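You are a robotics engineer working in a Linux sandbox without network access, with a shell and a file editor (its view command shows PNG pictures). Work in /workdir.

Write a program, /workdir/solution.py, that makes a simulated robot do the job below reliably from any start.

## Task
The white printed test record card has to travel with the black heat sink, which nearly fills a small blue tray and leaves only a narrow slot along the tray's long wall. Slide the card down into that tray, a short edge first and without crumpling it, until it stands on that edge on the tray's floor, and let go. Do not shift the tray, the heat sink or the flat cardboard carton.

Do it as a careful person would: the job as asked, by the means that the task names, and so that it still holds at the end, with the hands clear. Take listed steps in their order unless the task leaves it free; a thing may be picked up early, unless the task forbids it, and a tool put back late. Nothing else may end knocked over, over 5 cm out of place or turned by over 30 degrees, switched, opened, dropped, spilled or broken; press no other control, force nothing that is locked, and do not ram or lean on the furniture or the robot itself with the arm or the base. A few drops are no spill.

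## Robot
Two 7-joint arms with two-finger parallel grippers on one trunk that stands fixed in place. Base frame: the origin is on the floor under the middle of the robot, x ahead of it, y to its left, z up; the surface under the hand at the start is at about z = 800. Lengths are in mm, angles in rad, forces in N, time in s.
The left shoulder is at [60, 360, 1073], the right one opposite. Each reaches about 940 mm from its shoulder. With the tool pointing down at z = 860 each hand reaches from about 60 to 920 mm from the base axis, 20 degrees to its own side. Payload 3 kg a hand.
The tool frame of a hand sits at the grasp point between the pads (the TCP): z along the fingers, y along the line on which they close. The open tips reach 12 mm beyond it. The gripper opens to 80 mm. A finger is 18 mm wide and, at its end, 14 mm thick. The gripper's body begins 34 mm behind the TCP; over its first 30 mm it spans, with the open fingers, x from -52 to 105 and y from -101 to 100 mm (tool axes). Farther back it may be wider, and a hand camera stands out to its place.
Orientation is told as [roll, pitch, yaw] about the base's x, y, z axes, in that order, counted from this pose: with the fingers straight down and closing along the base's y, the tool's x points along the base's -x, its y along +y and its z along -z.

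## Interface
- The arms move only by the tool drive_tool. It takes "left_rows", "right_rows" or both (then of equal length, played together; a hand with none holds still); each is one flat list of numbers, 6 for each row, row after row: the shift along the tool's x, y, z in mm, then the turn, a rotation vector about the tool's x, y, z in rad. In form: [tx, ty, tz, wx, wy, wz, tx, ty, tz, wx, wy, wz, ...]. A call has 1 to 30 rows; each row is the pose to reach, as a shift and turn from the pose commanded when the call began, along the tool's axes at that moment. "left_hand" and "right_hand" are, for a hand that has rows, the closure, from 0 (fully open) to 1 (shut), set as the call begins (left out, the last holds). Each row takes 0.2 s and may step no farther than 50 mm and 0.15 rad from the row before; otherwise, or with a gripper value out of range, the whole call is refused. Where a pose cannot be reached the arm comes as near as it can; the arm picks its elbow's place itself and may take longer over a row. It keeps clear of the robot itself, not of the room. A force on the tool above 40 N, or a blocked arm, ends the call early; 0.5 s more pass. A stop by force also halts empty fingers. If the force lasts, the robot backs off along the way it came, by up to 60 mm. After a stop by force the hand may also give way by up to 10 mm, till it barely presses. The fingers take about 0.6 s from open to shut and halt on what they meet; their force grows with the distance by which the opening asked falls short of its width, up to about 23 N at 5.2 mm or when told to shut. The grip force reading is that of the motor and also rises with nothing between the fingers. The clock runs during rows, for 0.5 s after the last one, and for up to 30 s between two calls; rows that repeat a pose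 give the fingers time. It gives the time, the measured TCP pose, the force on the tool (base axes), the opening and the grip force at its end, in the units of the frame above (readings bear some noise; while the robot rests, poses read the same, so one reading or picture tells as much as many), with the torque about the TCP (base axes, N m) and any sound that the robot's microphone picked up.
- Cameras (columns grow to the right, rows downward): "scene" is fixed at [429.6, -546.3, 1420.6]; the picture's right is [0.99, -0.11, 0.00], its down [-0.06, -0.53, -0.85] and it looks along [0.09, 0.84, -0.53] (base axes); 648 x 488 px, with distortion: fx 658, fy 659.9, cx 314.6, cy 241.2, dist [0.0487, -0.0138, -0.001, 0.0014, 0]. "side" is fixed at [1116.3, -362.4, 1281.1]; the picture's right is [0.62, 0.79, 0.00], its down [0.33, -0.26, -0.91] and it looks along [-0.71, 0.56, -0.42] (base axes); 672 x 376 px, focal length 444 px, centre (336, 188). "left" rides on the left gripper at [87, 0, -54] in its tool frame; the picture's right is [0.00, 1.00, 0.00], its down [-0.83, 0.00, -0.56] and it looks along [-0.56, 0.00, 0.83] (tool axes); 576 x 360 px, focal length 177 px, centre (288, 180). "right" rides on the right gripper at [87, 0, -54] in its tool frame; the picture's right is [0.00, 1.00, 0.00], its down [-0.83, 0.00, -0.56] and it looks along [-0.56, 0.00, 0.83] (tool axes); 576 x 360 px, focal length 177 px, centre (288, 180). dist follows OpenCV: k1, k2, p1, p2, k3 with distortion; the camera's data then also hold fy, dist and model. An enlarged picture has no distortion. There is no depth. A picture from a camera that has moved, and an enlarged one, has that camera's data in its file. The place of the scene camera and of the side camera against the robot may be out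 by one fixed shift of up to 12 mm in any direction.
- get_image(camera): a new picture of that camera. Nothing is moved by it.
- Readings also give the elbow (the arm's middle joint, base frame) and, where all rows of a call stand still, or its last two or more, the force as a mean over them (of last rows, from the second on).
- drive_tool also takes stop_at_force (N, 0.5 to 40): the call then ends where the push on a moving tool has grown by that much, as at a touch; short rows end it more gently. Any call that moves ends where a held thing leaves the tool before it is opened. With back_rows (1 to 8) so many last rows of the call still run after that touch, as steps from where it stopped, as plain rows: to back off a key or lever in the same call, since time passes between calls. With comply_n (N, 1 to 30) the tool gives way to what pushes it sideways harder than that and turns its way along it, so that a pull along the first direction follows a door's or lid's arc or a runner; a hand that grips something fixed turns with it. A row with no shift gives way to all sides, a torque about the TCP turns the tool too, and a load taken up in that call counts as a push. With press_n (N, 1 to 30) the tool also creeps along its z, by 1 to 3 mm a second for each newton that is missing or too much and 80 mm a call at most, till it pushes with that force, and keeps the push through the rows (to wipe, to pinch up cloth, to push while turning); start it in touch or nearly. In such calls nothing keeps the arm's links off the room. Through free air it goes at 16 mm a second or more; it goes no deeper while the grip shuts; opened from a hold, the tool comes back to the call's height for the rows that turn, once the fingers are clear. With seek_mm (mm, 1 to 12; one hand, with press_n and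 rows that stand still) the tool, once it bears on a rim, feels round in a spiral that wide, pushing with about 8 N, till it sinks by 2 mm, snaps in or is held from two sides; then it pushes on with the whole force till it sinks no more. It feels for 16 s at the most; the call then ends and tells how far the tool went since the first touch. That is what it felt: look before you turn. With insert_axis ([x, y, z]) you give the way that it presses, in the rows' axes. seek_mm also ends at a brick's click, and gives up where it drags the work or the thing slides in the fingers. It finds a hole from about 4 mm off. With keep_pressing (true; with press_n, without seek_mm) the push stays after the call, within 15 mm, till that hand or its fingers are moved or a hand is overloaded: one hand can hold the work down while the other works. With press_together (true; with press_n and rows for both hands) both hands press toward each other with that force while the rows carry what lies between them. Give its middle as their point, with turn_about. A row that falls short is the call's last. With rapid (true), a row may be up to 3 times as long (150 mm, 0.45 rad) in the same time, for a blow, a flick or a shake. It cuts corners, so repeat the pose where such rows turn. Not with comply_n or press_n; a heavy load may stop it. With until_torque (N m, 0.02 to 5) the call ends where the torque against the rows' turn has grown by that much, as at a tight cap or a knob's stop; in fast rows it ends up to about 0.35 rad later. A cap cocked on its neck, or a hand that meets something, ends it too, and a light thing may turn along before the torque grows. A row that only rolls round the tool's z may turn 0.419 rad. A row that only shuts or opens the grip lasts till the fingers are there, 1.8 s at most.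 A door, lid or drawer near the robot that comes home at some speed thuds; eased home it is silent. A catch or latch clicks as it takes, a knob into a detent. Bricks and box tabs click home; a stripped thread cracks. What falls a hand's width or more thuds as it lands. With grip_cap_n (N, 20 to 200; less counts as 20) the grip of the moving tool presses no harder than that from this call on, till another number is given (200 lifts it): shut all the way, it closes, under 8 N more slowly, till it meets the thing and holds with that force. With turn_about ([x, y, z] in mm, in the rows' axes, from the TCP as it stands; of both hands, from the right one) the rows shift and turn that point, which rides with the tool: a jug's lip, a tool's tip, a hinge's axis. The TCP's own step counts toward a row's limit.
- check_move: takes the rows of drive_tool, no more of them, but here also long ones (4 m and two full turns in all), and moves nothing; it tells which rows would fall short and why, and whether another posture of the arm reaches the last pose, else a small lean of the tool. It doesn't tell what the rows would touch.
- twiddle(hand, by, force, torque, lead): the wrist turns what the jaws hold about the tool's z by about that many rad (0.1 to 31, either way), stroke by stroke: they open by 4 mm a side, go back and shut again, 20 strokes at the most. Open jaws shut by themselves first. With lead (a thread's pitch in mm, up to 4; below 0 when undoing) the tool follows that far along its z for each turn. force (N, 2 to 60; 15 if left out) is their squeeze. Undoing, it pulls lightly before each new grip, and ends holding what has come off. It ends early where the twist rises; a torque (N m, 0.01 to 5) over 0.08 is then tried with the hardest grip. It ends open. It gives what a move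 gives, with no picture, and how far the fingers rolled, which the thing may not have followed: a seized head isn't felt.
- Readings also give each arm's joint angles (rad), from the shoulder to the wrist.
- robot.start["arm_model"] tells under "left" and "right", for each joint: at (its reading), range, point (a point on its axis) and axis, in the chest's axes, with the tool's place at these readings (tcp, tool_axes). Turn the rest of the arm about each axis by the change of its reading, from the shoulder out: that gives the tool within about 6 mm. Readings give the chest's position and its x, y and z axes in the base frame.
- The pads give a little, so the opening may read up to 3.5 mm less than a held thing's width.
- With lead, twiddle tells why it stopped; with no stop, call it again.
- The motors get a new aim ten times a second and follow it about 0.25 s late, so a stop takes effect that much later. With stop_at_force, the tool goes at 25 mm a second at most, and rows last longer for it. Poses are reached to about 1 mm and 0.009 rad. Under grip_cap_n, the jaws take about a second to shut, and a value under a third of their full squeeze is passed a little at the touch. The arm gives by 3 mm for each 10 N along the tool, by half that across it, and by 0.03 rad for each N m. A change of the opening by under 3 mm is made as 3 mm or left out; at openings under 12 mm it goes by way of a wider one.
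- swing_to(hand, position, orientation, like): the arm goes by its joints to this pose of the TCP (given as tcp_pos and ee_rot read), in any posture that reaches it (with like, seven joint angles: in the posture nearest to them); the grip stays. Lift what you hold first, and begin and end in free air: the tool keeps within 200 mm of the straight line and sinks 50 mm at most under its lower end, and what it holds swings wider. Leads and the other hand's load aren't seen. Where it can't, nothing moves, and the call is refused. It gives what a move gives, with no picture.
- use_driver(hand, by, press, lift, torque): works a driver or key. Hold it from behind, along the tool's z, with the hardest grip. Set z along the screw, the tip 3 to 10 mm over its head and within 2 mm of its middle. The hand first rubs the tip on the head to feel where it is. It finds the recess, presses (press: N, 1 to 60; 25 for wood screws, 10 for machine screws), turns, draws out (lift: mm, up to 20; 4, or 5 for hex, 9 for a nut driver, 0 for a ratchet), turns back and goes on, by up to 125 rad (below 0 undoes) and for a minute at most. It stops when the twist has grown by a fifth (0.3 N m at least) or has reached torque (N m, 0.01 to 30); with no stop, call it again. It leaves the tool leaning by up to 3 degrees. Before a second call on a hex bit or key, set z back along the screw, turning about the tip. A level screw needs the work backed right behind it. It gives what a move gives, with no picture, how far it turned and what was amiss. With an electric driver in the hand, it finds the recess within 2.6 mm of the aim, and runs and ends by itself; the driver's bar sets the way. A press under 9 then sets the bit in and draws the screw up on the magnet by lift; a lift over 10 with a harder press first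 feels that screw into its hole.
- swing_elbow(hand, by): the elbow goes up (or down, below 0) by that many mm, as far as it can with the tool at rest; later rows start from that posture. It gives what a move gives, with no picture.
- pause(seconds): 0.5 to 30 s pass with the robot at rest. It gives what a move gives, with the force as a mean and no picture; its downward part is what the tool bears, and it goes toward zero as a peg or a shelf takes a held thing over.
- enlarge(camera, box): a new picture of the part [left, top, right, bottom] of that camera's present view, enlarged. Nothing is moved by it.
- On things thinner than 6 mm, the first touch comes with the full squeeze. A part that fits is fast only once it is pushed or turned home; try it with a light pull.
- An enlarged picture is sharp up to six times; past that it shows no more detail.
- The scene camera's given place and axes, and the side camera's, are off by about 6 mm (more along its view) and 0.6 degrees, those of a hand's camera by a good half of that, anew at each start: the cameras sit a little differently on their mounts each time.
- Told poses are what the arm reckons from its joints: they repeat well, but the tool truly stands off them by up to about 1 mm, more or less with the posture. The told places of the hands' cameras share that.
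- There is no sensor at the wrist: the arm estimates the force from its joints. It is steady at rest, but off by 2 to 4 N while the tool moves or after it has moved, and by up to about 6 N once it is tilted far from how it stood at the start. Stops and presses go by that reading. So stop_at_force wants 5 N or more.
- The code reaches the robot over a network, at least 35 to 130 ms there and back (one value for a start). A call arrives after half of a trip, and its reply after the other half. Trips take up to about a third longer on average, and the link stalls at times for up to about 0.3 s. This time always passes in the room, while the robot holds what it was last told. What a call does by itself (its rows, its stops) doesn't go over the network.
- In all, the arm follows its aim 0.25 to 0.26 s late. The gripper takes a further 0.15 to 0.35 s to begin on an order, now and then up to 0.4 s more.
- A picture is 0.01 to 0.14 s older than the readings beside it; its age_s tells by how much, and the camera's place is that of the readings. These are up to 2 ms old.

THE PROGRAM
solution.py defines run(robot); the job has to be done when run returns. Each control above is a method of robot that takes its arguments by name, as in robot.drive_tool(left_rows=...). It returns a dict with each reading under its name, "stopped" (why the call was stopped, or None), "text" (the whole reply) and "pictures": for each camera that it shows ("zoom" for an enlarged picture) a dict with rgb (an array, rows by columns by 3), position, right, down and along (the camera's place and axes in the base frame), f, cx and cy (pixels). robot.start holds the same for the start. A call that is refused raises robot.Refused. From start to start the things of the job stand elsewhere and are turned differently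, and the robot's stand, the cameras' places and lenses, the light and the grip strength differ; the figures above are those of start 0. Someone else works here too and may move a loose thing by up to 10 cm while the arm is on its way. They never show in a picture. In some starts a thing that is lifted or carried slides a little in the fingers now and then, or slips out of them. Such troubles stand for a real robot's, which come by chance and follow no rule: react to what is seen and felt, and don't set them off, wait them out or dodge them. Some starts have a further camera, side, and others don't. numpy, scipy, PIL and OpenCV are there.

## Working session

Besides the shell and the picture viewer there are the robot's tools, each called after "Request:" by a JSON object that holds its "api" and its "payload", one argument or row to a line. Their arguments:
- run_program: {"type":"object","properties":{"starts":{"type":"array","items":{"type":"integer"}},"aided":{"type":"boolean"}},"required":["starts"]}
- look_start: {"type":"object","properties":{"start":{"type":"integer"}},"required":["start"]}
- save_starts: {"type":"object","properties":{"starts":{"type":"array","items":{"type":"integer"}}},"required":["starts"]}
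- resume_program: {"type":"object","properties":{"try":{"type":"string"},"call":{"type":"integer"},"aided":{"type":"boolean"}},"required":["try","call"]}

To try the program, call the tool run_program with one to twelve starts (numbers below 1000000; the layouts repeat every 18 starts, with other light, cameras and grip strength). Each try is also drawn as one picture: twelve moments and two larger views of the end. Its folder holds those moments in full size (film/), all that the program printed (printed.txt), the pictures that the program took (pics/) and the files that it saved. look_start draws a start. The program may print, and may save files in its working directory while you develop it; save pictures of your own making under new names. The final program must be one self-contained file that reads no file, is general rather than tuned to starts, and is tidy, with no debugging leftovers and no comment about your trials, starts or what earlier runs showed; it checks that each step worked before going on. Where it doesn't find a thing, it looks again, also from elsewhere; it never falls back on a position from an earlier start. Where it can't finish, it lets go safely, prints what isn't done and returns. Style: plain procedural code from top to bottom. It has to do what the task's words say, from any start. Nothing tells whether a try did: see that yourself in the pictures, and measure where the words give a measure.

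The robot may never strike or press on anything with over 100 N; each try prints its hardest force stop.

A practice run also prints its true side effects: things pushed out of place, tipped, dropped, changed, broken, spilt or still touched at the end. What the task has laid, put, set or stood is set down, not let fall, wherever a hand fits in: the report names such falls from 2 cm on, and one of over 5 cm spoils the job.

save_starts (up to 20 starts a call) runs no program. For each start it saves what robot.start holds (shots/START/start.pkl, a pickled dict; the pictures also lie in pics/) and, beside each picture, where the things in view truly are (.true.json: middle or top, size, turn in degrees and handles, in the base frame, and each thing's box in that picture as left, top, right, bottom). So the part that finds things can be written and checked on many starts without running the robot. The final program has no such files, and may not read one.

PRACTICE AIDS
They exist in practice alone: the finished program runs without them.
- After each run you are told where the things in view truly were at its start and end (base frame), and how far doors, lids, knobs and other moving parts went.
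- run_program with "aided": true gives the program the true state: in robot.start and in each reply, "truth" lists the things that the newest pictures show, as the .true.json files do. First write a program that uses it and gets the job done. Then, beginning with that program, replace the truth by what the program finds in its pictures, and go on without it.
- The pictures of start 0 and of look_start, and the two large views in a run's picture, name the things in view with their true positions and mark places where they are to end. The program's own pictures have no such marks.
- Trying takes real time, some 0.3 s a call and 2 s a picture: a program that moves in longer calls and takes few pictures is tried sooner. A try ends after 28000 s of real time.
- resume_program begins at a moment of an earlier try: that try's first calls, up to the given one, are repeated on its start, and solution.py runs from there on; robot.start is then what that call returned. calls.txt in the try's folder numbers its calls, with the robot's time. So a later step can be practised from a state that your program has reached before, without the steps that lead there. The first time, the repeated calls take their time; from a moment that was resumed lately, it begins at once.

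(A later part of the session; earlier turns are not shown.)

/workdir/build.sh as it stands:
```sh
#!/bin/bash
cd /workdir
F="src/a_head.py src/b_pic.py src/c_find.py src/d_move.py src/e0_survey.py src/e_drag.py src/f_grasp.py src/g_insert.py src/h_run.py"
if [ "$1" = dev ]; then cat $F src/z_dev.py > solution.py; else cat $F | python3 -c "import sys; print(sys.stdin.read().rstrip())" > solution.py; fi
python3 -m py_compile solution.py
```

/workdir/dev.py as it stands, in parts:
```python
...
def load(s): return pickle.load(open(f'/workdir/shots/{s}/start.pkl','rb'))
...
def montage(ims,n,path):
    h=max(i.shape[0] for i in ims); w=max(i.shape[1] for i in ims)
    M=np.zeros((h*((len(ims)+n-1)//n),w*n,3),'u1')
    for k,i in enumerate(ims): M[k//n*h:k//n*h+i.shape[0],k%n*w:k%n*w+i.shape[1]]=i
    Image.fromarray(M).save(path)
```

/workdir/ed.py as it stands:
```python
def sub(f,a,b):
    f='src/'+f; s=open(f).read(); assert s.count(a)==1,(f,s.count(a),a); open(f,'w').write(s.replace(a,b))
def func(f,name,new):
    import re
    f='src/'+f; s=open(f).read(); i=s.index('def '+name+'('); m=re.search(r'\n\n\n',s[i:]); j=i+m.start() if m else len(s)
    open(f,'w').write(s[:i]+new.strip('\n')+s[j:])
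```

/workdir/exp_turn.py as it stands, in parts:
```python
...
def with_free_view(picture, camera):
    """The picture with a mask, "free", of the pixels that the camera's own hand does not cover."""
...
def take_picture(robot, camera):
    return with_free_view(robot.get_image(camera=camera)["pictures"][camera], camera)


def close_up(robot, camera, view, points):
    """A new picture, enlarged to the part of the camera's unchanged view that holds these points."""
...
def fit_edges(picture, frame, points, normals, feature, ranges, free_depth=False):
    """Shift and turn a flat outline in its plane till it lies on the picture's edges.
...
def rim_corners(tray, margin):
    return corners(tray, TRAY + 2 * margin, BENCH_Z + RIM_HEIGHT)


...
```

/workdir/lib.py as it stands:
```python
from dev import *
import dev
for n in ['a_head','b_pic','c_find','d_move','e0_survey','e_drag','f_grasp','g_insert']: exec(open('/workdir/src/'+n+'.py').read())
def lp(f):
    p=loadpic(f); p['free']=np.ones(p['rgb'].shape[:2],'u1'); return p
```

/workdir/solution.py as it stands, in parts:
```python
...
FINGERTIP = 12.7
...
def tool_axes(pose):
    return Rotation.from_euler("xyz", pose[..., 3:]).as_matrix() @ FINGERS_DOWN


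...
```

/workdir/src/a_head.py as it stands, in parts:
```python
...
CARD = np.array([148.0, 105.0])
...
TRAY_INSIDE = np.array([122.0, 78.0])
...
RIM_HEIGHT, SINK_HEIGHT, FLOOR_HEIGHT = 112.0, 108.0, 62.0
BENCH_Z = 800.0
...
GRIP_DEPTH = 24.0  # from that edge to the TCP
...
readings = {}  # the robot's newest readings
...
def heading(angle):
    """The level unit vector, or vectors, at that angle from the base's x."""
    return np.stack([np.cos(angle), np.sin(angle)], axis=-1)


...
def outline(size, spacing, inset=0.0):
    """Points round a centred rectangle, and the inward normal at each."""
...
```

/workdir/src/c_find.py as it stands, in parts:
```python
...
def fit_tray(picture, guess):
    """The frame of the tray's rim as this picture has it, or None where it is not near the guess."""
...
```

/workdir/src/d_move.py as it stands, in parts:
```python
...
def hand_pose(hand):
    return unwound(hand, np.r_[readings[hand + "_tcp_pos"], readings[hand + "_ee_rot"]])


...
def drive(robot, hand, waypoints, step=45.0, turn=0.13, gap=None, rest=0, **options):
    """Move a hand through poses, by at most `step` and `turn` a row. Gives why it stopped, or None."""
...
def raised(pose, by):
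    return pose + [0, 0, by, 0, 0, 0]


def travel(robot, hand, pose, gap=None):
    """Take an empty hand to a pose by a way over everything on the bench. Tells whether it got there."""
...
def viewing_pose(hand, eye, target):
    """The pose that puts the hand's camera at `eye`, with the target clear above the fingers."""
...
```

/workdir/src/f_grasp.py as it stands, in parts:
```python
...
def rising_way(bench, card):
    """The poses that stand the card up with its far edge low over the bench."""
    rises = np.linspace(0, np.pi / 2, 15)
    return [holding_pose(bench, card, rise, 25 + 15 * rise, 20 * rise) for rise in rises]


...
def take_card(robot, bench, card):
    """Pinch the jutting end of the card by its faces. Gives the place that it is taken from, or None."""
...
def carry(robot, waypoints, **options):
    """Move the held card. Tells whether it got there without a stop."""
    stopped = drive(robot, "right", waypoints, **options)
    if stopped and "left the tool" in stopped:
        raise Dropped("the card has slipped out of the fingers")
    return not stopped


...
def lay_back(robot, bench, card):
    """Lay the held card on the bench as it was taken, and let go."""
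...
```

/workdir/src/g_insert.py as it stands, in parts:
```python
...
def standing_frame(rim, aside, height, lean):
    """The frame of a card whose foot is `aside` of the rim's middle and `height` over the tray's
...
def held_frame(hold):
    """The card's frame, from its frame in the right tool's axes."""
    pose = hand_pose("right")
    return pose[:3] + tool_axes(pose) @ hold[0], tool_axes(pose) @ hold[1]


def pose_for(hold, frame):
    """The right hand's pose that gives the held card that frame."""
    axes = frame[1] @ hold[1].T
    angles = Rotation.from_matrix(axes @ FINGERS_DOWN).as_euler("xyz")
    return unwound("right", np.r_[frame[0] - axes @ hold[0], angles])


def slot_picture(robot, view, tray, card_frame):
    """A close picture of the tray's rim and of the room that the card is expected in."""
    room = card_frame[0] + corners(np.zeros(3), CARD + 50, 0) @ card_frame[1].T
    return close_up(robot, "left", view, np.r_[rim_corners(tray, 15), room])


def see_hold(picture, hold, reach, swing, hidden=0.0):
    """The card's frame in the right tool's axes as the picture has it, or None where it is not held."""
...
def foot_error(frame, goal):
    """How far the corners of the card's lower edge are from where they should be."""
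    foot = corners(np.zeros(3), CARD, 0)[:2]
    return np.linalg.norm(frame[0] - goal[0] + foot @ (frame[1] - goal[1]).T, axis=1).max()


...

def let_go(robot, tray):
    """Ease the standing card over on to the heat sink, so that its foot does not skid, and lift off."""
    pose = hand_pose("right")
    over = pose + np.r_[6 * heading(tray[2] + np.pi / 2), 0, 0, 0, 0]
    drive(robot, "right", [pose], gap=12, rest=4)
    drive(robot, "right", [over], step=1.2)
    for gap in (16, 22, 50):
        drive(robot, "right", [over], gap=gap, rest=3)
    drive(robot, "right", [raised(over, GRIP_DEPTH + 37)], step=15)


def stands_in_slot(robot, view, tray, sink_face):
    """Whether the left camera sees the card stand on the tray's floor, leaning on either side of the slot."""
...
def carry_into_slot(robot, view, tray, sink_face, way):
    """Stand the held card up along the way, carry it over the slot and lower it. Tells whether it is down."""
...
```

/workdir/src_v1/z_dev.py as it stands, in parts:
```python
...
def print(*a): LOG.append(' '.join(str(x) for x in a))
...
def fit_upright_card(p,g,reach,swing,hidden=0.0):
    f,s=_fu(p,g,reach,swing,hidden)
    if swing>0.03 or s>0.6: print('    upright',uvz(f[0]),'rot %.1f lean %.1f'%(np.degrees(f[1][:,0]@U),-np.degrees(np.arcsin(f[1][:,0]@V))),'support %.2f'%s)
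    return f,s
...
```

View /workdir/pics/o.png

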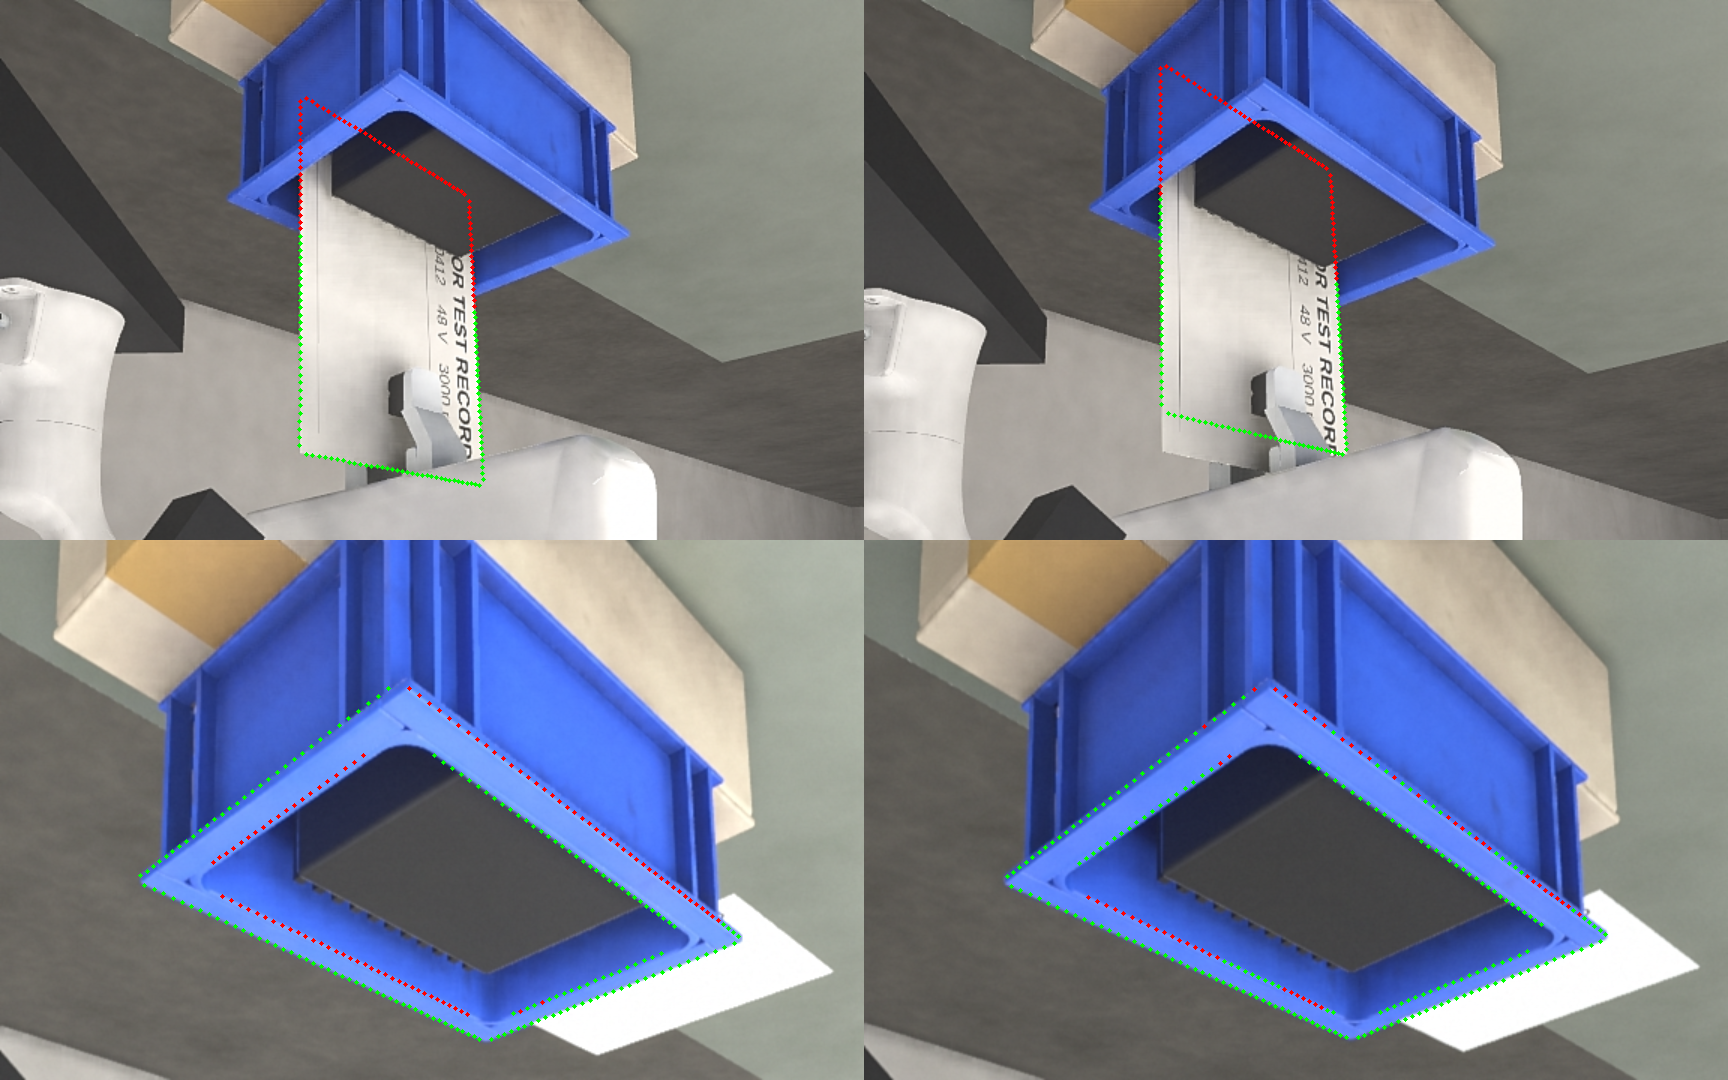

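```bash
cd /workdir && cat > p2.py <<'EOF'
from ed import *
func('g_insert.py','watch_slot','''
def watch_slot(robot, bench, tray):
    """Put the left camera aslant behind the tray, where it sees the rim. Gives its view, or None."""
    target = np.r_[tray[:2] - 30 * heading(tray[2] + np.pi / 2), BENCH_Z + RIM_HEIGHT + 50]
    for turn, height in ((0.75 * np.pi, 110), (0.8 * np.pi, 160)):
        eye = target + np.r_[300 * heading(bench["edge"][2] + turn), height]
        travel(robot, "left", viewing_pose("left", eye, target), 80)
        view = take_picture(robot, "left")
        if fit_tray(close_up(robot, "left", view, rim_corners(tray, 25)), tray) is not None:
            return view
    return None
''')
func('g_insert.py','lower_into_slot','''
def sides_in_place(picture, frame, hidden):
    """Whether an upright card's long sides, but for their lowest `hidden` mm, are where its frame has them."""
    points, normals = outline(CARD, 3.0, inset=3)
    shown = (points[:, 0] <= CARD[0] / 2 - hidden) & (normals[:, 0] == 0)
    seen, found = fit_edges(picture, frame, points[shown], normals[shown], whiteness, (3, 2))
    return found.mean() > 0.4 and foot_error(seen, frame) < 5


def lower_into_slot(robot, view, tray, sink_face, hold):
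    """Line the card up over the slot and lower it till its foot is at the tray's floor.

    Rim and card come from the same camera at rest, so that its errors cancel. Gives "down", or
    what is amiss: "tray" (not where it was), "lost" (the card) or "blocked".
    """
    depth = RIM_HEIGHT - FLOOR_HEIGHT
    entry = (sink_face - TRAY_INSIDE[1] / 2) / 2 - 1
    for _ in range(6):
        picture = slot_picture(robot, view, tray, held_frame(hold))
        rim, hold = fit_tray(picture, tray), see_hold(picture, hold, 45, 0.6)
        if rim is None or hold is None:
            return "tray" if rim is None else "lost"
        goal = standing_frame(rim, entry, depth + 14, 0)
        if foot_error(held_frame(hold), goal) < 3:
            break
        pose = pose_for(hold, goal)
        if not carry(robot, [raised(pose, max(hand_pose("right")[2] - pose[2], 0)), pose], step=10, turn=0.06):
            return "blocked"
    else:
        return "blocked"
    down = standing_frame(rim, sink_face - 4.5, 1.0, 0.045)
    for aside, height, lean in ((entry, 25, 0), (sink_face - 4.5, 7, 0.045), (sink_face - 4.5, 1.5, 0.045)):
        free = carry(robot, [pose_for(hold, standing_frame(rim, aside, height, lean))], step=5, stop_at_force=6)
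        picture, hidden = slot_picture(robot, view, tray, held_frame(hold)), depth + 12 - height
        seen = see_hold(picture, hold, 20, 0.2, hidden)
        if seen is not None and held_frame(seen)[0][2] > down[0][2] - 4:  # never under the tray's floor
            hold = seen
        elif not sides_in_place(picture, held_frame(hold), hidden):
            break
        if foot_error(held_frame(hold), down) < 3:
            return "down"
        if not free:
            break
    return "blocked"
''')
func('g_insert.py','place_card','''
def place_card(robot, bench, tray, sink_face, card):
    """Take the card and stand it in the slot, or else lay it back. Tells whether it stands there."""
    view = watch_slot(robot, bench, tray)
    card = None if view is None else take_card(robot, bench, card)
    if card is None:
        return False
    try:
        if carry_into_slot(robot, view, tray, sink_face, rising_way(bench, card)):
            let_go(robot, tray)
        else:
            lay_back(robot, bench, card)
    except Dropped as trouble:
        print("Looking again:", trouble)
        drive(robot, "right", [raised(hand_pose("right"), GRIP_DEPTH + 37)], step=15)
    except robot.Refused:
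        lay_back(robot, bench, card)
    return stands_in_slot(robot, view, tray, sink_face)
''')
EOF
python3 p2.py; cat > t13.py <<'EOF'
from lib import *
import pickle
S=pickle.load(open('/tmp/zoom.pkl','rb'))
hold0 = np.array([0, 0, CARD[0] / 2 - 24]), np.array([[0.0, -1, 0], [0, 0, -1], [1, 0, 0]])
hold=None; out=[]
for s in S:
    if s['kind']!='held' or 'start7/' in s['name'] or int(s['name'][5:8])<11: continue
    readings['right_tcp_pos']=s['pose'][:3]; readings['right_ee_rot']=s['pose'][3:]
    if s['card'][2]>990:
        if s['card'][2]<1006: hold=see_hold(s['pic'],hold0,45,0.6)
        continue
    if hold is None: print('nohold',s['name']); continue
    hidden=62-(s['card'][2]-936)
    points, normals = outline(CARD, 3.0, inset=3)
    shown = (points[:, 0] <= CARD[0] / 2 - hidden) & (normals[:, 0] == 0)
    frame=held_frame(hold)
    seen, found = fit_edges(s['pic'], frame, points[shown], normals[shown], whiteness, (3, 2))
    h2=see_hold(s['pic'],hold,20,0.2,hidden)
    d=None if h2 is None else (h2[0]-hold[0]).round(1)
    out.append((found.mean(),foot_error(seen,frame)))
    if found.mean()<0.8 or out[-1][1]>3 or d is None or np.abs(d).max()>2.5: print(s['name'],s['card'][2],np.round(out[-1],2),d)
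print(len(out),np.percentile(out,[0,50,95,100],axis=0))
EOF
time python3 t13.py
```

```text
runs/022_start373/pics/037_zoom.png 987.0 [0.25 1.49] [-9.6  0.  23.9]
runs/022_start373/pics/041_zoom.png 936.0 [0.86 0.81] None
runs/022_start373/pics/044_zoom.png 933.0 [0. 0.] None
runs/022_start373/pics/046_zoom.png 933.0 [0. 0.] None
runs/024_start543/pics/057_zoom.png 938.0 [0.93 0.84] None
runs/024_start543/pics/069_zoom.png 938.0 [0.93 0.87] [ 0.8 -0.  14. ]
runs/024_start543/pics/081_zoom.png 938.0 [0.93 0.25] [ 0.5  0.  13.8]
runs/024_start543/pics/093_zoom.png 938.0 [0.93 0.15] [ 0.1  0.  14.7]
runs/024_start543/pics/131_zoom.png 943.0 [0.94 1.2 ] [ 1.2 -0.  13.3]
runs/024_start543/pics/133_zoom.png 938.0 [0.93 0.99] [ 1.  -0.  14.2]
runs/024_start543/pics/140_zoom.png 961.0 [0.99 0.21] [0.  0.  4.1]
runs/024_start543/pics/142_zoom.png 943.0 [0.94 0.63] [ 0.5  0.  11.1]
runs/024_start543/pics/153_zoom.png 944.0 [0.94 0.35] [ 0.4  0.  13.8]
runs/024_start543/pics/162_zoom.png 961.0 [0.99 0.14] [0.2 0.  3.4]
runs/024_start543/pics/164_zoom.png 947.0 [0.95 0.68] [ 0.8  0.  10.1]
runs/024_start547/pics/071_zoom.png 945.0 [0.98 0.56] [-0.7  0.   3.1]
runs/024_start548/pics/056_zoom.png 945.0 [0.97 0.2 ] [ 0.1 -0.   6.6]
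127 [[0.         0.        ]
 [1.         0.30106827]
 [1.         1.06236948]
 [1.         1.49194724]]
real	0m44.755s
user	0m44.184s
sys	0m0.455s
```

```bash
cd /workdir && cat > t14.py <<'EOF'
from lib import *
import pickle
S=pickle.load(open('/tmp/zoom.pkl','rb'))
hold0 = np.array([0, 0, CARD[0] / 2 - 24]), np.array([[0.0, -1, 0], [0, 0, -1], [1, 0, 0]])
hold=None; out=[]; ims=[]
for s in S:
    if s['kind']!='held' or 'start7/' in s['name'] or int(s['name'][5:8])<11: continue
    readings['right_tcp_pos']=s['pose'][:3]; readings['right_ee_rot']=s['pose'][3:]; readings['right_finger_gap']=s['gap']
    pic=with_free_view(s['pic'],'right')
    if s['card'][2]>990:
        if s['card'][2]<1006: hold=see_hold(pic,hold0,45,0.6)
        continue
    if hold is None: print('nohold',s['name']); continue
    hidden=62-(s['card'][2]-936)
    h2=see_hold(pic,hold,20,0.2,hidden)
    d=None if h2 is None else (h2[0]-hold[0]).round(1)
    if d is None or np.abs(d).max()>2.5: print(s['name'],s['card'][2],d)
    if s['name'].endswith(('543/pics/057_zoom.png','548/pics/056_zoom.png','547/pics/071_zoom.png','543/pics/140_zoom.png')):
        im=pic['rgb'].copy(); im[pic['free']==0]//=2; ims.append(im)
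montage(ims,2,'pics/o.png')
EOF
time python3 t14.py
```

```text
runs/011_start101/pics/055_zoom.png 963.0 None
runs/011_start101/pics/058_zoom.png 944.0 None
runs/011_start101/pics/060_zoom.png 938.0 None
runs/011_start102/pics/058_zoom.png 962.0 None
runs/011_start102/pics/060_zoom.png 944.0 None
runs/011_start102/pics/063_zoom.png 938.0 None
runs/011_start103/pics/057_zoom.png 962.0 None
runs/011_start103/pics/060_zoom.png 943.0 None
runs/011_start103/pics/062_zoom.png 938.0 None
runs/011_start104/pics/072_zoom.png 960.0 None
runs/011_start104/pics/075_zoom.png 943.0 None
runs/011_start104/pics/077_zoom.png 937.0 None
runs/011_start105/pics/040_zoom.png 961.0 None
runs/011_start105/pics/043_zoom.png 943.0 None
runs/011_start105/pics/045_zoom.png 938.0 None
runs/011_start106/pics/071_zoom.png 961.0 None
runs/011_start106/pics/074_zoom.png 943.0 None
runs/011_start106/pics/076_zoom.png 938.0 None
runs/011_start33/pics/051_zoom.png 944.0 None
runs/011_start33/pics/054_zoom.png 939.0 None
runs/011_start40/pics/053_zoom.png 961.0 None
runs/011_start40/pics/056_zoom.png 943.0 None
runs/011_start40/pics/058_zoom.png 937.0 None
runs/011_start51/pics/051_zoom.png 961.0 None
runs/011_start51/pics/054_zoom.png 943.0 None
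runs/011_start51/pics/056_zoom.png 937.0 None
runs/022_start361/pics/053_zoom.png 961.0 None
runs/022_start361/pics/056_zoom.png 942.0 None
runs/022_start361/pics/058_zoom.png 937.0 None
runs/022_start362/pics/067_zoom.png 961.0 None
runs/022_start362/pics/069_zoom.png 942.0 None
runs/022_start362/pics/072_zoom.png 937.0 None
runs/022_start364/pics/065_zoom.png 961.0 None
runs/022_start364/pics/068_zoom.png 943.0 None
runs/022_start364/pics/070_zoom.png 938.0 None
runs/022_start367/pics/069_zoom.png 944.0 None
runs/022_start367/pics/071_zoom.png 938.0 None
runs/022_start369/pics/054_zoom.png 962.0 None
runs/022_start369/pics/057_zoom.png 944.0 None
runs/022_start369/pics/059_zoom.png 938.0 None
runs/022_start370/pics/056_zoom.png 961.0 None
runs/022_start370/pics/059_zoom.png 943.0 None
runs/022_start370/pics/061_zoom.png 937.0 None
runs/022_start371/pics/075_zoom.png 960.0 None
runs/022_start371/pics/078_zoom.png 943.0 None
runs/022_start371/pics/080_zoom.png 937.0 None
runs/022_start372/pics/050_zoom.png 961.0 None
runs/022_start372/pics/052_zoom.png 943.0 None
runs/022_start372/pics/055_zoom.png 938.0 None
runs/022_start373/pics/037_zoom.png 987.0 None
runs/022_start373/pics/041_zoom.png 936.0 None
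runs/022_start373/pics/044_zoom.png 933.0 None
runs/022_start373/pics/046_zoom.png 933.0 None
runs/022_start374/pics/120_zoom.png 962.0 None
runs/022_start374/pics/122_zoom.png 944.0 None
runs/022_start374/pics/125_zoom.png 939.0 None
runs/022_start376/pics/060_zoom.png 962.0 None
runs/022_start376/pics/063_zoom.png 943.0 None
runs/022_start376/pics/065_zoom.png 938.0 None
runs/022_start377/pics/067_zoom.png 961.0 None
runs/022_start377/pics/070_zoom.png 944.0 None
runs/022_start377/pics/072_zoom.png 937.0 None
runs/022_start377/pics/079_zoom.png 962.0 None
runs/022_start377/pics/081_zoom.png 944.0 None
runs/022_start377/pics/083_zoom.png 938.0 None
runs/024_start540/pics/052_zoom.png 961.0 None
runs/024_start540/pics/054_zoom.png 942.0 None
runs/024_start540/pics/056_zoom.png 937.0 None
runs/024_start541/pics/053_zoom.png 960.0 None
runs/024_start541/pics/056_zoom.png 942.0 None
runs/024_start543/pics/053_zoom.png 961.0 None
runs/024_start543/pics/055_zoom.png 942.0 None
runs/024_start543/pics/057_zoom.png 938.0 None
runs/024_start543/pics/065_zoom.png 961.0 None
runs/024_start543/pics/067_zoom.png 943.0 None
runs/024_start543/pics/069_zoom.png 938.0 None
runs/024_start543/pics/077_zoom.png 961.0 None
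runs/024_start543/pics/079_zoom.png 943.0 None
runs/024_start543/pics/081_zoom.png 938.0 None
runs/024_start543/pics/089_zoom.png 961.0 None
runs/024_start543/pics/091_zoom.png 943.0 None
runs/024_start543/pics/093_zoom.png 938.0 None
runs/024_start543/pics/129_zoom.png 962.0 None
runs/024_start543/pics/131_zoom.png 943.0 None
runs/024_start543/pics/133_zoom.png 938.0 None
runs/024_start543/pics/140_zoom.png 961.0 None
runs/024_start543/pics/142_zoom.png 943.0 None
runs/024_start543/pics/144_zoom.png 948.0 None
runs/024_start543/pics/151_zoom.png 961.0 None
runs/024_start543/pics/153_zoom.png 944.0 None
runs/024_start543/pics/155_zoom.png 948.0 None
runs/024_start543/pics/162_zoom.png 961.0 None
runs/024_start543/pics/164_zoom.png 947.0 None
runs/024_start546/pics/060_zoom.png 961.0 None
runs/024_start546/pics/062_zoom.png 945.0 None
runs/024_start546/pics/064_zoom.png 938.0 None
runs/024_start547/pics/068_zoom.png 963.0 None
runs/024_start547/pics/071_zoom.png 945.0 None
runs/024_start547/pics/073_zoom.png 942.0 None
runs/024_start548/pics/054_zoom.png 963.0 None
runs/024_start548/pics/056_zoom.png 945.0 None
runs/024_start550/pics/091_zoom.png 960.0 None
runs/024_start550/pics/094_zoom.png 941.0 None
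runs/024_start550/pics/096_zoom.png 936.0 None
runs/024_start551/pics/061_zoom.png 961.0 None
runs/024_start551/pics/063_zoom.png 944.0 None
runs/024_start551/pics/066_zoom.png 937.0 None
runs/024_start552/pics/066_zoom.png 962.0 None
runs/024_start552/pics/068_zoom.png 944.0 None
runs/024_start552/pics/071_zoom.png 938.0 None
runs/024_start554/pics/070_zoom.png 961.0 None
runs/024_start554/pics/073_zoom.png 943.0 None
runs/024_start554/pics/075_zoom.png 937.0 None
runs/024_start555/pics/059_zoom.png 962.0 None
runs/024_start555/pics/061_zoom.png 943.0 None
runs/024_start555/pics/064_zoom.png 939.0 None
real	0m41.101s
user	0m40.953s
sys	0m0.299s
```

View /workdir/pics/o.png

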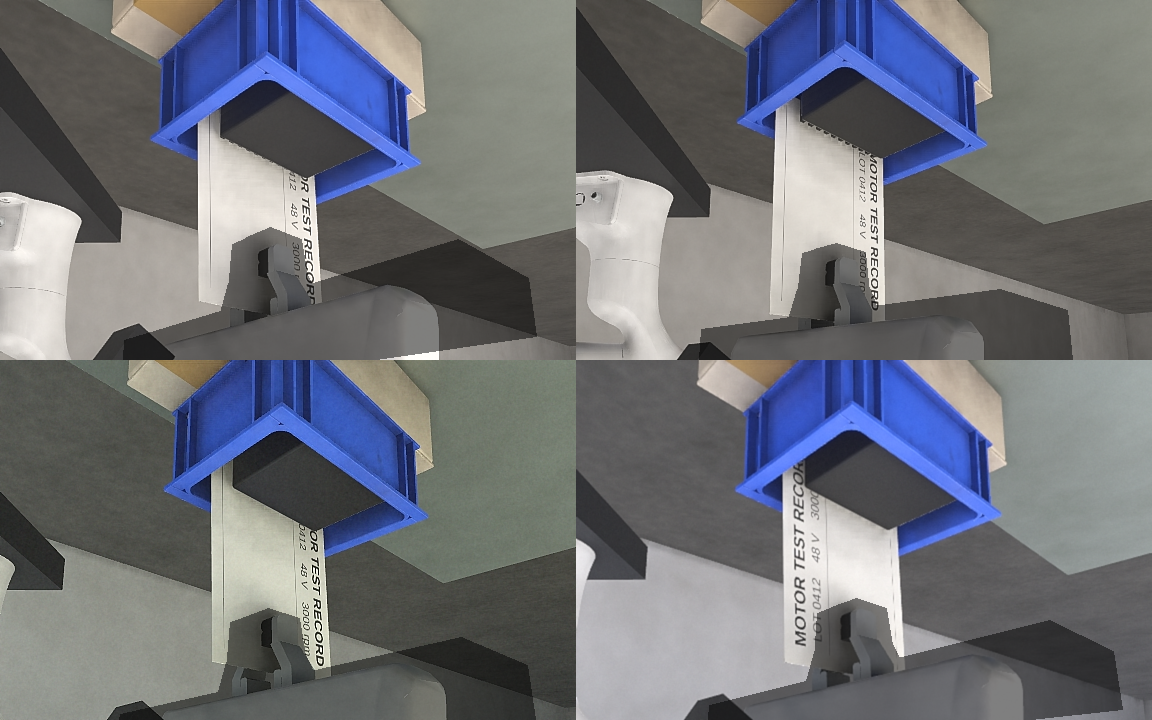

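```bash
cd /workdir && ./build.sh dev && cat >> solution.py <<'EOF'

_sf=standing_frame
_li=lower_into_slot
def lower_into_slot(robot, view, tray, sink_face, hold):
    depth = RIM_HEIGHT - FLOOR_HEIGHT
    entry = (sink_face - TRAY_INSIDE[1] / 2) / 2 - 1
    for _ in range(6):
        picture = slot_picture(robot, view, tray, held_frame(hold))
        rim, hold = fit_tray(picture, tray), see_hold(picture, hold, 45, 0.6)
        goal = standing_frame(rim, entry, depth + 14, 0)
        if foot_error(held_frame(hold), goal) < 3:
            break
        pose = pose_for(hold, goal)
        carry(robot, [raised(pose, max(hand_pose("right")[2] - pose[2], 0)), pose], step=10, turn=0.06)
    for aside, height, lean in ((entry, 25, 0), (sink_face - 4.5, 7, 0.045), (sink_face - 4.5, -15, 0.045)):
        free = carry(robot, [pose_for(hold, standing_frame(rim, aside, height, lean))], step=5, stop_at_force=6)
        print('TEXT',readings['stopped'])
        picture = slot_picture(robot, view, tray, held_frame(hold))
    return "down"
EOF
```

```text
(no output)
```

Request:
{"api": "run_program", "payload": {
  "starts": [556,550],
  "aided": true
}}

```text
start 556: the program ran to its end; ended at 133 s after 68 calls; force stops 0; side effects: none; picture: runs/026_start556/film.png
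truly, at the start (base frame, mm): test record card middle [914.0, -129.0, 800.0], turned -45.0 degrees; small box top [686.0, 121.0, 862.0], turned -45.0 degrees; heat sink middle [691.0, 126.0, 885.0], turned -45.0 degrees; small blue tray middle [686.0, 121.0, 885.0], turned -45.0 degrees; flat carton middle [684.0, 118.0, 829.0], turned -45.0 degrees
truly, at the end (base frame, mm): test record card middle [671.0, 106.0, 936.0], turned 45.0 degrees; small box top [686.0, 121.0, 862.0], turned -45.0 degrees
    lying card None
TEXT None
TEXT None
TEXT stopped in row 4 (right hand): the force on the tool changed by a
The card stands in the slot.

start 550: the program ran to its end; ended at 125 s after 66 calls; force stops 0; side effects: none; picture: runs/026_start550/film.png
truly, at the start (base frame, mm): test record card middle [791.0, 94.0, 800.0], turned 129.0 degrees; small box top [525.0, 229.0, 862.0], turned -45.0 degrees; heat sink middle [530.0, 234.0, 885.0], turned -45.0 degrees; small blue tray middle [525.0, 229.0, 885.0], turned -45.0 degrees; flat carton middle [523.0, 227.0, 829.0], turned -45.0 degrees; blue screw tray middle [721.0, 651.0, 831.0], turned -45.0 degrees; parts bin middle [849.0, 502.0, 863.0], turned -45.0 degrees
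truly, at the end (base frame, mm): test record card middle [510.0, 215.0, 936.0], turned -135.0 degrees; heat sink middle [530.0, 234.0, 885.0], turned -45.0 degrees; small blue tray middle [525.0, 229.0, 885.0], turned -45.0 degrees; flat carton middle [523.0, 227.0, 829.0], turned -45.0 degrees
    lying card None
    lying card None
TEXT None
TEXT None
TEXT stopped in row 3 (right hand): the force on the tool changed by a
The card stands in the slot.
```

```bash
cd /workdir; for s in 556 550; do echo == $s; tail -22 runs/026_start$s/log.txt | cut -c1-130,190-420; done; echo; sed -n 1,22p runs/026_start556/log.txt | cut -c1-130; grep -n -B3 -A3 "lying card None" runs/026_start550/log.txt | cut -c1-130
```

```text
== 556
  drive e0.7/0.001 r t=111.7 uvz 394.4 537.9 1012.9 [ 0.    -0.012 -0.778] F [0.0, -1.1, 0.4] gap 0.0 q [0.82, 0.77, -0.26, 1.1, 0
TEXT None
    [enlarge left] true card uvz 400 538 960 yaw 153 tilt 90 z [886.0, 1035.0]
  drive e0.4/0.006 r t=113.4 uvz 395.2 547.8 995.1 [-0.043 -0.005 -0.777] F [-0.5, -0.3, 0.3] gap 0.0 q [0.79, 0.88, -0.25, 0.93, 
TEXT None
    [enlarge left] true card uvz 400 545 942 yaw 43 tilt 92 z [868.0, 1016.0]
  drive e15.6/0.006 r t=114.9 uvz 395.6 548.3 988.6 [-0.044 -0.005 -0.778] F [0.7, -0.2, 0.6] gap 0.0 q [0.79, 0.89, -0.25, 0.94, e force on the tool changed by as much as was asked; the commanded pose now lies on the row's line, as far along as the tool got
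TEXT stopped in row 4 (right hand): the force on the tool changed by as much as was asked; the commanded pose now lies on the row'
    [enlarge left] true card uvz 400 546 936 yaw 44 tilt 92 z [862.0, 1010.0]
  drive e0.3/0.006 r t=117.0 uvz 395.3 548.3 988.4 [-0.045 -0.01  -0.784] F [0.6, 0.6, 0.3] gap 12.0 q [0.79, 0.89, -0.25, 0.94, 0
  drive e0.8/0.006 r t=118.8 uvz 395.1 553.9 989.2 [-0.047 -0.011 -0.775] F [0.5, -1.0, -0.4] gap 12.0 q [0.78, 0.93, -0.24, 0.86,
  drive e1.0/0.003 r t=120.2 uvz 396.2 554.4 987.9 [-0.042 -0.004 -0.775] F [0.2, -1.0, 0.2] gap 15.9 q [0.78, 0.93, -0.24, 0.87, 
  drive e0.5/0.005 r t=121.7 uvz 395.1 554.2 988.7 [-0.045  0.    -0.783] F [1.0, -1.4, 0.8] gap 22.0 q [0.78, 0.93, -0.24, 0.86, 
  drive e0.6/0.005 r t=123.1 uvz 396.0 554.1 989.0 [-0.046  0.    -0.775] F [0.6, -0.2, 0.2] gap 50.0 q [0.78, 0.93, -0.24, 0.86, 
  drive e1.2/0.004 r t=124.7 uvz 394.8 554.8 1048.7 [-0.044 -0.007 -0.782] F [1.8, -0.9, -0.5] gap 50.0 q [0.74, 1.01, -0.23, 0.55
    [enlarge left] true card uvz 400 549 936 yaw 45 tilt 95 z [862.0, 1009.0]
    tray 400.8 566.0 912.2 yaw -44.30
    upright 402.5 543.8 934.1 rot -2.7 lean 1.3 support 0.69
    upright 401.3 545.0 935.6 rot -1.0 lean 3.8 support 1.00
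The card stands in the slot.
  drive e0.2/0.003 l t=129.8 uvz -21.2 586.8 1129.9 [-0.003 -0.002 -0.002] F [-0.4, -1.6, -1.0] gap 80.0 q [-0.11, -0.68, -0.08, 2
  drive e0.3/0.003 r t=133.1 uvz 565.8 141.5 1130.3 [ 0.002 -0.003  0.002] F [1.2, -0.1, -0.7] gap 50.0 q [0.64, -0.4, -0.45, 2.29
== 550
    upright 204.4 499.0 999.0 rot -0.2 lean 0.3 support 0.93
  drive e0.6/0.003 r t=103.8 uvz 207.0 501.0 1017.9 [ 0.003 -0.012 -0.778] F [0.4, 0.7, -0.6] gap 0.0 q [1.22, 0.62, -0.41, 1.36, 
TEXT None
    [enlarge left] true card uvz 208 501 961 yaw -35 tilt 90 z [886.0, 1035.0]
  drive e0.3/0.002 r t=105.5 uvz 207.4 511.7 999.8 [-0.047 -0.016 -0.777] F [-0.4, -0.2, -1.6] gap 0.0 q [1.18, 0.72, -0.4, 1.24, 
TEXT None
    [enlarge left] true card uvz 209 508 943 yaw -124 tilt 93 z [868.0, 1017.0]
  drive e15.5/0.002 r t=106.8 uvz 207.4 511.5 993.6 [-0.047 -0.014 -0.777] F [-0.6, -1.3, -0.4] gap 0.0 q [1.18, 0.72, -0.39, 1.25the force on the tool changed by as much as was asked; the commanded pose now lies on the row's line, as far along as the tool got
TEXT stopped in row 3 (right hand): the force on the tool changed by as much as was asked; the commanded pose now lies on the row'
    [enlarge left] true card uvz 209 508 936 yaw -126 tilt 93 z [862.0, 1011.0]
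  drive e0.0/0.000 r t=108.7 uvz 207.4 511.5 993.6 [-0.047 -0.014 -0.777] F [-0.6, -1.3, -1.4] gap 12.0 q [1.18, 0.72, -0.39, 1.25
  drive e0.3/0.000 r t=110.3 uvz 207.4 517.4 993.3 [-0.047 -0.014 -0.777] F [-0.8, 0.9, -0.4] gap 12.0 q [1.17, 0.74, -0.39, 1.21,
  drive e0.3/0.000 r t=111.7 uvz 207.4 517.4 993.3 [-0.047 -0.014 -0.777] F [-0.8, 0.9, -0.4] gap 16.0 q [1.17, 0.74, -0.39, 1.21,
  drive e0.8/0.000 r t=113.2 uvz 207.3 517.5 994.4 [-0.047 -0.014 -0.777] F [0.9, -0.1, -0.7] gap 22.0 q [1.17, 0.74, -0.39, 1.21,
  drive e0.6/0.000 r t=115.0 uvz 207.4 517.7 993.0 [-0.047 -0.014 -0.777] F [0.3, 0.6, -0.6] gap 50.0 q [1.17, 0.74, -0.39, 1.21, 
  drive e0.3/0.000 r t=116.6 uvz 207.2 517.2 1054.7 [-0.047 -0.014 -0.777] F [0.9, 0.4, 0.0] gap 50.0 q [1.15, 0.72, -0.39, 1.09, 
    [enlarge left] true card uvz 209 513 936 yaw -135 tilt 96 z [862.0, 1009.0]
    tray 204.6 531.3 910.7 yaw -44.28
    upright 206.1 510.3 933.0 rot -2.0 lean 3.8 support 0.88
The card stands in the slot.
  drive e0.5/0.005 l t=121.5 uvz -20.9 586.9 1129.6 [0.002 0.    0.005] F [0.9, -1.2, -0.8] gap 80.0 q [-0.34, -0.68, 0.11, 2.54, 
  drive e0.7/0.007 r t=124.8 uvz 566.2 141.9 1130.2 [ 0.002 -0.007  0.004] F [0.1, 0.4, -1.6] gap 50.0 q [0.94, -0.48, -0.7, 2.28,

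true tray 399.5 570.6 885.0
    bench ('406.9 -45.25', np.float64(-297.0), np.float64(593.0))
  drive e0.2/0.003 l t=11.8 uvz 406.7 566.8 1050.9 [ 0.     0.084 -0.787] F [-0.8, -1.2, -0.4] gap 80.0 q [0.23, 0.47, 0.2, 1.46, 
    [get_image left] true card uvz 738 555 800 yaw -45 tilt 0 z [800.0, 800.0]
    [enlarge left] true card uvz 738 555 800 yaw -45 tilt 0 z [800.0, 800.0]
    tray 403.5 567.8 907.0 yaw -44.69
    sink 7.262185991837673
  drive e2.2/0.003 l t=16.0 uvz -20.4 588.9 1129.8 [-0.003  0.    -0.001] F [-2.3, 0.0, 0.9] gap 80.0 q [-0.11, -0.66, -0.08, 2.54
  drive e1.1/0.006 r t=18.7 uvz 670.7 502.7 1013.9 [ 0.    -0.199 -0.174] F [0.9, -0.6, -0.3] gap 80.0 q [0.27, 0.85, 0.09, 0.98, 
    [get_image right] true card uvz 738 555 800 yaw -45 tilt 0 z [800.0, 800.0]
    lying card None
    [enlarge right] true card uvz 738 555 800 yaw -45 tilt 0 z [800.0, 800.0]
    lying card uv 736.5 550.0 yaw -45.5
    edge v 410.6 ang -44.97 
    clutter 7 0 [(742, 756), (735, 763), (756, 756), (749, 763), (742, 770), (763, 763), (756, 770)]
    drag right 62.0 [-15.   -18.     4.19   0.48] 9 24 tall 0
  drive e1.7/0.007 r t=29.4 uvz 723.3 533.8 845.8 [0.007 0.487 3.398] F [1.3, -1.9, 1.0] gap 62.0 q [-0.01, 1.2, 0.48, 1.01, -0.7,
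    [get_image right] true card uvz 738 555 800 yaw -45 tilt 0 z [800.0, 800.0]
    lying card uv 735.5 559.5 yaw -45.5
  drive e1.1/0.003 r t=30.6 uvz 721.7 533.2 824.0 [-3.000e-03  4.800e-01  3.393e+00] F [1.6, -1.8, 0.2] gap 62.0 q [-0.0, 1.24, 0.
  drive e12.4/0.002 r t=32.1 uvz 721.4 533.7 815.3 [-2.000e-03  4.780e-01  3.393e+00] F [0.9, -1.4, 1.9] gap 62.0 q [0.0, 1.26, 0.
    [get_image right] true card uvz 738 556 800 yaw -45 tilt 0 z [800.0, 800.0]
15-  drive e2.2/0.005 r t=16.0 uvz 567.2 142.7 1130.8 [-0.005  0.     0.005] F [0.1, 0.4, -0.3] gap 80.0 q [0.2, -0.35, -0.06, 2.2
16-  drive e2.5/0.002 l t=20.0 uvz 476.8 627.6 844.9 [0.    0.002 1.216] F [0.0, 0.4, 1.1] gap 80.0 q [0.22, 0.97, 0.18, 1.16, -0.
17-    [get_image left] true card uvz 515 597 800 yaw 129 tilt 0 z [800.0, 800.0]
18:    lying card None
19-    [enlarge left] true card uvz 523 586 800 yaw 128 tilt 0 z [800.0, 800.0]
20:    lying card None
21-  drive e1.6/0.002 l t=21.4 uvz 475.9 627.5 878.6 [0.002 0.002 1.216] F [0.2, -1.0, 0.9] gap 80.0 q [0.2, 0.92, 0.22, 1.17, -0.
22-  drive e1.7/0.003 l t=25.3 uvz -22.0 587.1 1128.5 [ 0.002 -0.003  0.   ] F [-0.4, -0.2, 1.6] gap 80.0 q [-0.18, -0.67, -0.02, 
23-  drive e2.3/0.005 r t=28.6 uvz 444.5 577.4 1011.1 [-0.002 -0.16   0.007] F [0.0, 0.8, -0.5] gap 80.0 q [0.56, 0.88, 0.12, 0.91
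```

```bash
cd /workdir && cat > p3.py <<'EOF'
from ed import *
func('g_insert.py','see_hold','''
def see_hold(picture, hold):
    """The card's frame in the right tool's axes as the picture has it, or None where it is not held."""
    frame, support = fit_upright_card(picture, held_frame(hold), 45, 0.6)
    pose = hand_pose("right")
    seen = (frame[0] - pose[:3]) @ tool_axes(pose), tool_axes(pose).T @ frame[1]
    in_fingers = abs(seen[0][1]) < 14 and seen[0][2] < CARD[0] / 2 + FINGERTIP + 8
    return seen if support > 0.5 and in_fingers else None
''')
sub('g_insert.py','see_hold(picture, hold, 45, 0.6)','see_hold(picture, hold)')
s=open('src/g_insert.py').read()
i=s.index('    down = standing_frame(rim, sink_face - 4.5, 1.0'); j=s.index('def let_go')
s=s[:i]+'''    for aside, height, lean in ((entry, 25, 0), (sink_face - 4.5, 7, 0.045), (sink_face - 4.5, 1.5, 0.045)):
        goal = standing_frame(rim, aside, height, lean)
        carry(robot, [pose_for(hold, goal)], step=5, stop_at_force=6)
        frame = held_frame(hold)
        picture = slot_picture(robot, view, tray, frame)
        if foot_error(frame, goal) > 4 or not sides_in_place(picture, frame, depth + 12 - height):
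            return "blocked"
    return "down"


'''+s[j:]
open('src/g_insert.py','w').write(s)
open('src/z_dev.py','a').write('''
_si=sides_in_place
def sides_in_place(p,f,h):
    o=_si(p,f,h); print('    sides',o if o else None); return o
_ls=lower_into_slot
def lower_into_slot(*a):
    o=_ls(*a); print('    OUTCOME',o); return o
''')
EOF
python3 p3.py && ./build.sh dev && sed -n 1,95p src/g_insert.py && awk 'length>112' solution.py | head -3
```

```text
# ---------------------------------------------------------------- standing the card in the slot

def watch_slot(robot, bench, tray):
    """Put the left camera aslant behind the tray, where it sees the rim. Gives its view, or None."""
    target = np.r_[tray[:2] - 30 * heading(tray[2] + np.pi / 2), BENCH_Z + RIM_HEIGHT + 50]
    for turn, height in ((0.75 * np.pi, 110), (0.8 * np.pi, 160)):
        eye = target + np.r_[300 * heading(bench["edge"][2] + turn), height]
        travel(robot, "left", viewing_pose("left", eye, target), 80)
        view = take_picture(robot, "left")
        if fit_tray(close_up(robot, "left", view, rim_corners(tray, 25)), tray) is not None:
            return view
    return None


def standing_frame(rim, aside, height, lean):
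    """The frame of a card whose foot is `aside` of the rim's middle and `height` over the tray's
    floor, and which leans toward the heat sink. Its y is the one that the right hand can give it."""
    origin, axes = rim
    down = -axes @ [0, np.sin(lean), np.cos(lean)]
    across = axes[:, 0] * np.sign(axes[:2, 0] @ heading(hand_pose("right")[5]))
    foot = origin + axes @ [0, aside, FLOOR_HEIGHT - RIM_HEIGHT + height]
    return foot - CARD[0] / 2 * down, np.stack([down, across, np.cross(down, across)], axis=1)


def held_frame(hold):
    """The card's frame, from its frame in the right tool's axes."""
    pose = hand_pose("right")
    return pose[:3] + tool_axes(pose) @ hold[0], tool_axes(pose) @ hold[1]


def pose_for(hold, frame):
    """The right hand's pose that gives the held card that frame."""
    axes = frame[1] @ hold[1].T
    angles = Rotation.from_matrix(axes @ FINGERS_DOWN).as_euler("xyz")
    return unwound("right", np.r_[frame[0] - axes @ hold[0], angles])


def slot_picture(robot, view, tray, card_frame):
    """A close picture of the tray's rim and of the room that the card is expected in."""
    room = card_frame[0] + corners(np.zeros(3), CARD + 50, 0) @ card_frame[1].T
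    return close_up(robot, "left", view, np.r_[rim_corners(tray, 15), room])


def see_hold(picture, hold):
    """The card's frame in the right tool's axes as the picture has it, or None where it is not held."""
    frame, support = fit_upright_card(picture, held_frame(hold), 45, 0.6)
    pose = hand_pose("right")
    seen = (frame[0] - pose[:3]) @ tool_axes(pose), tool_axes(pose).T @ frame[1]
    in_fingers = abs(seen[0][1]) < 14 and seen[0][2] < CARD[0] / 2 + FINGERTIP + 8
    return seen if support > 0.5 and in_fingers else None


def foot_error(frame, goal):
    """How far the corners of the card's lower edge are from where they should be."""
    foot = corners(np.zeros(3), CARD, 0)[:2]
    return np.linalg.norm(frame[0] - goal[0] + foot @ (frame[1] - goal[1]).T, axis=1).max()


def sides_in_place(picture, frame, hidden):
    """Whether an upright card's long sides, but for their lowest `hidden` mm, are where its frame has them."""
    points, normals = outline(CARD, 3.0, inset=3)
    shown = (points[:, 0] <= CARD[0] / 2 - hidden) & (normals[:, 0] == 0)
    seen, found = fit_edges(picture, frame, points[shown], normals[shown], whiteness, (3, 2))
    return found.mean() > 0.4 and foot_error(seen, frame) < 5


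def lower_into_slot(robot, view, tray, sink_face, hold):
    """Line the card up over the slot and lower it till its foot is at the tray's floor.

    Rim and card come from the same camera at rest, so that its errors cancel. Gives "down", or
    what is amiss: "tray" (not where it was), "lost" (the card) or "blocked".
    """
    depth = RIM_HEIGHT - FLOOR_HEIGHT
    entry = (sink_face - TRAY_INSIDE[1] / 2) / 2 - 1
    for _ in range(6):
        picture = slot_picture(robot, view, tray, held_frame(hold))
        rim, hold = fit_tray(picture, tray), see_hold(picture, hold)
        if rim is None or hold is None:
            return "tray" if rim is None else "lost"
        goal = standing_frame(rim, entry, depth + 14, 0)
        if foot_error(held_frame(hold), goal) < 3:
            break
        pose = pose_for(hold, goal)
        if not carry(robot, [raised(pose, max(hand_pose("right")[2] - pose[2], 0)), pose], step=10, turn=0.06):
            return "blocked"
    else:
        return "blocked"
    for aside, height, lean in ((entry, 25, 0), (sink_face - 4.5, 7, 0.045), (sink_face - 4.5, 1.5, 0.045)):
        goal = standing_frame(rim, aside, height, lean)
        carry(robot, [pose_for(hold, goal)], step=5, stop_at_force=6)
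        frame = held_frame(hold)
        picture = slot_picture(robot, view, tray, frame)
        if foot_error(frame, goal) > 4 or not sides_in_place(picture, frame, depth + 12 - height):
            return "blocked"
    return "down"
    print(tag,h[0],'t=%.1f'%r['clock'],'uvz %.1f %.1f %.1f'%(p[:3]@U,p[:3]@V,p[2]),np.round(p[3:],3),'F',r[h+'_contact_force'],'gap',r[h+'_finger_gap'],'q',np.round(r[h+'_joint angles'],2).tolist(),'el',round(r[h+'_elbow'][2]),(r['stopped'] or '')[:200])
    extra=[l for l in readings['text'].split('\n') if not l.startswith(('left_','right_','chest','clock','right joints','left joints','stopped','hardest','stops so'))]
            if t and s.tray is not None and np.linalg.norm(np.array(t['centre'])-s.tray)>0.9: print('    TRAYMOVED',t['centre'],s.tray)
```

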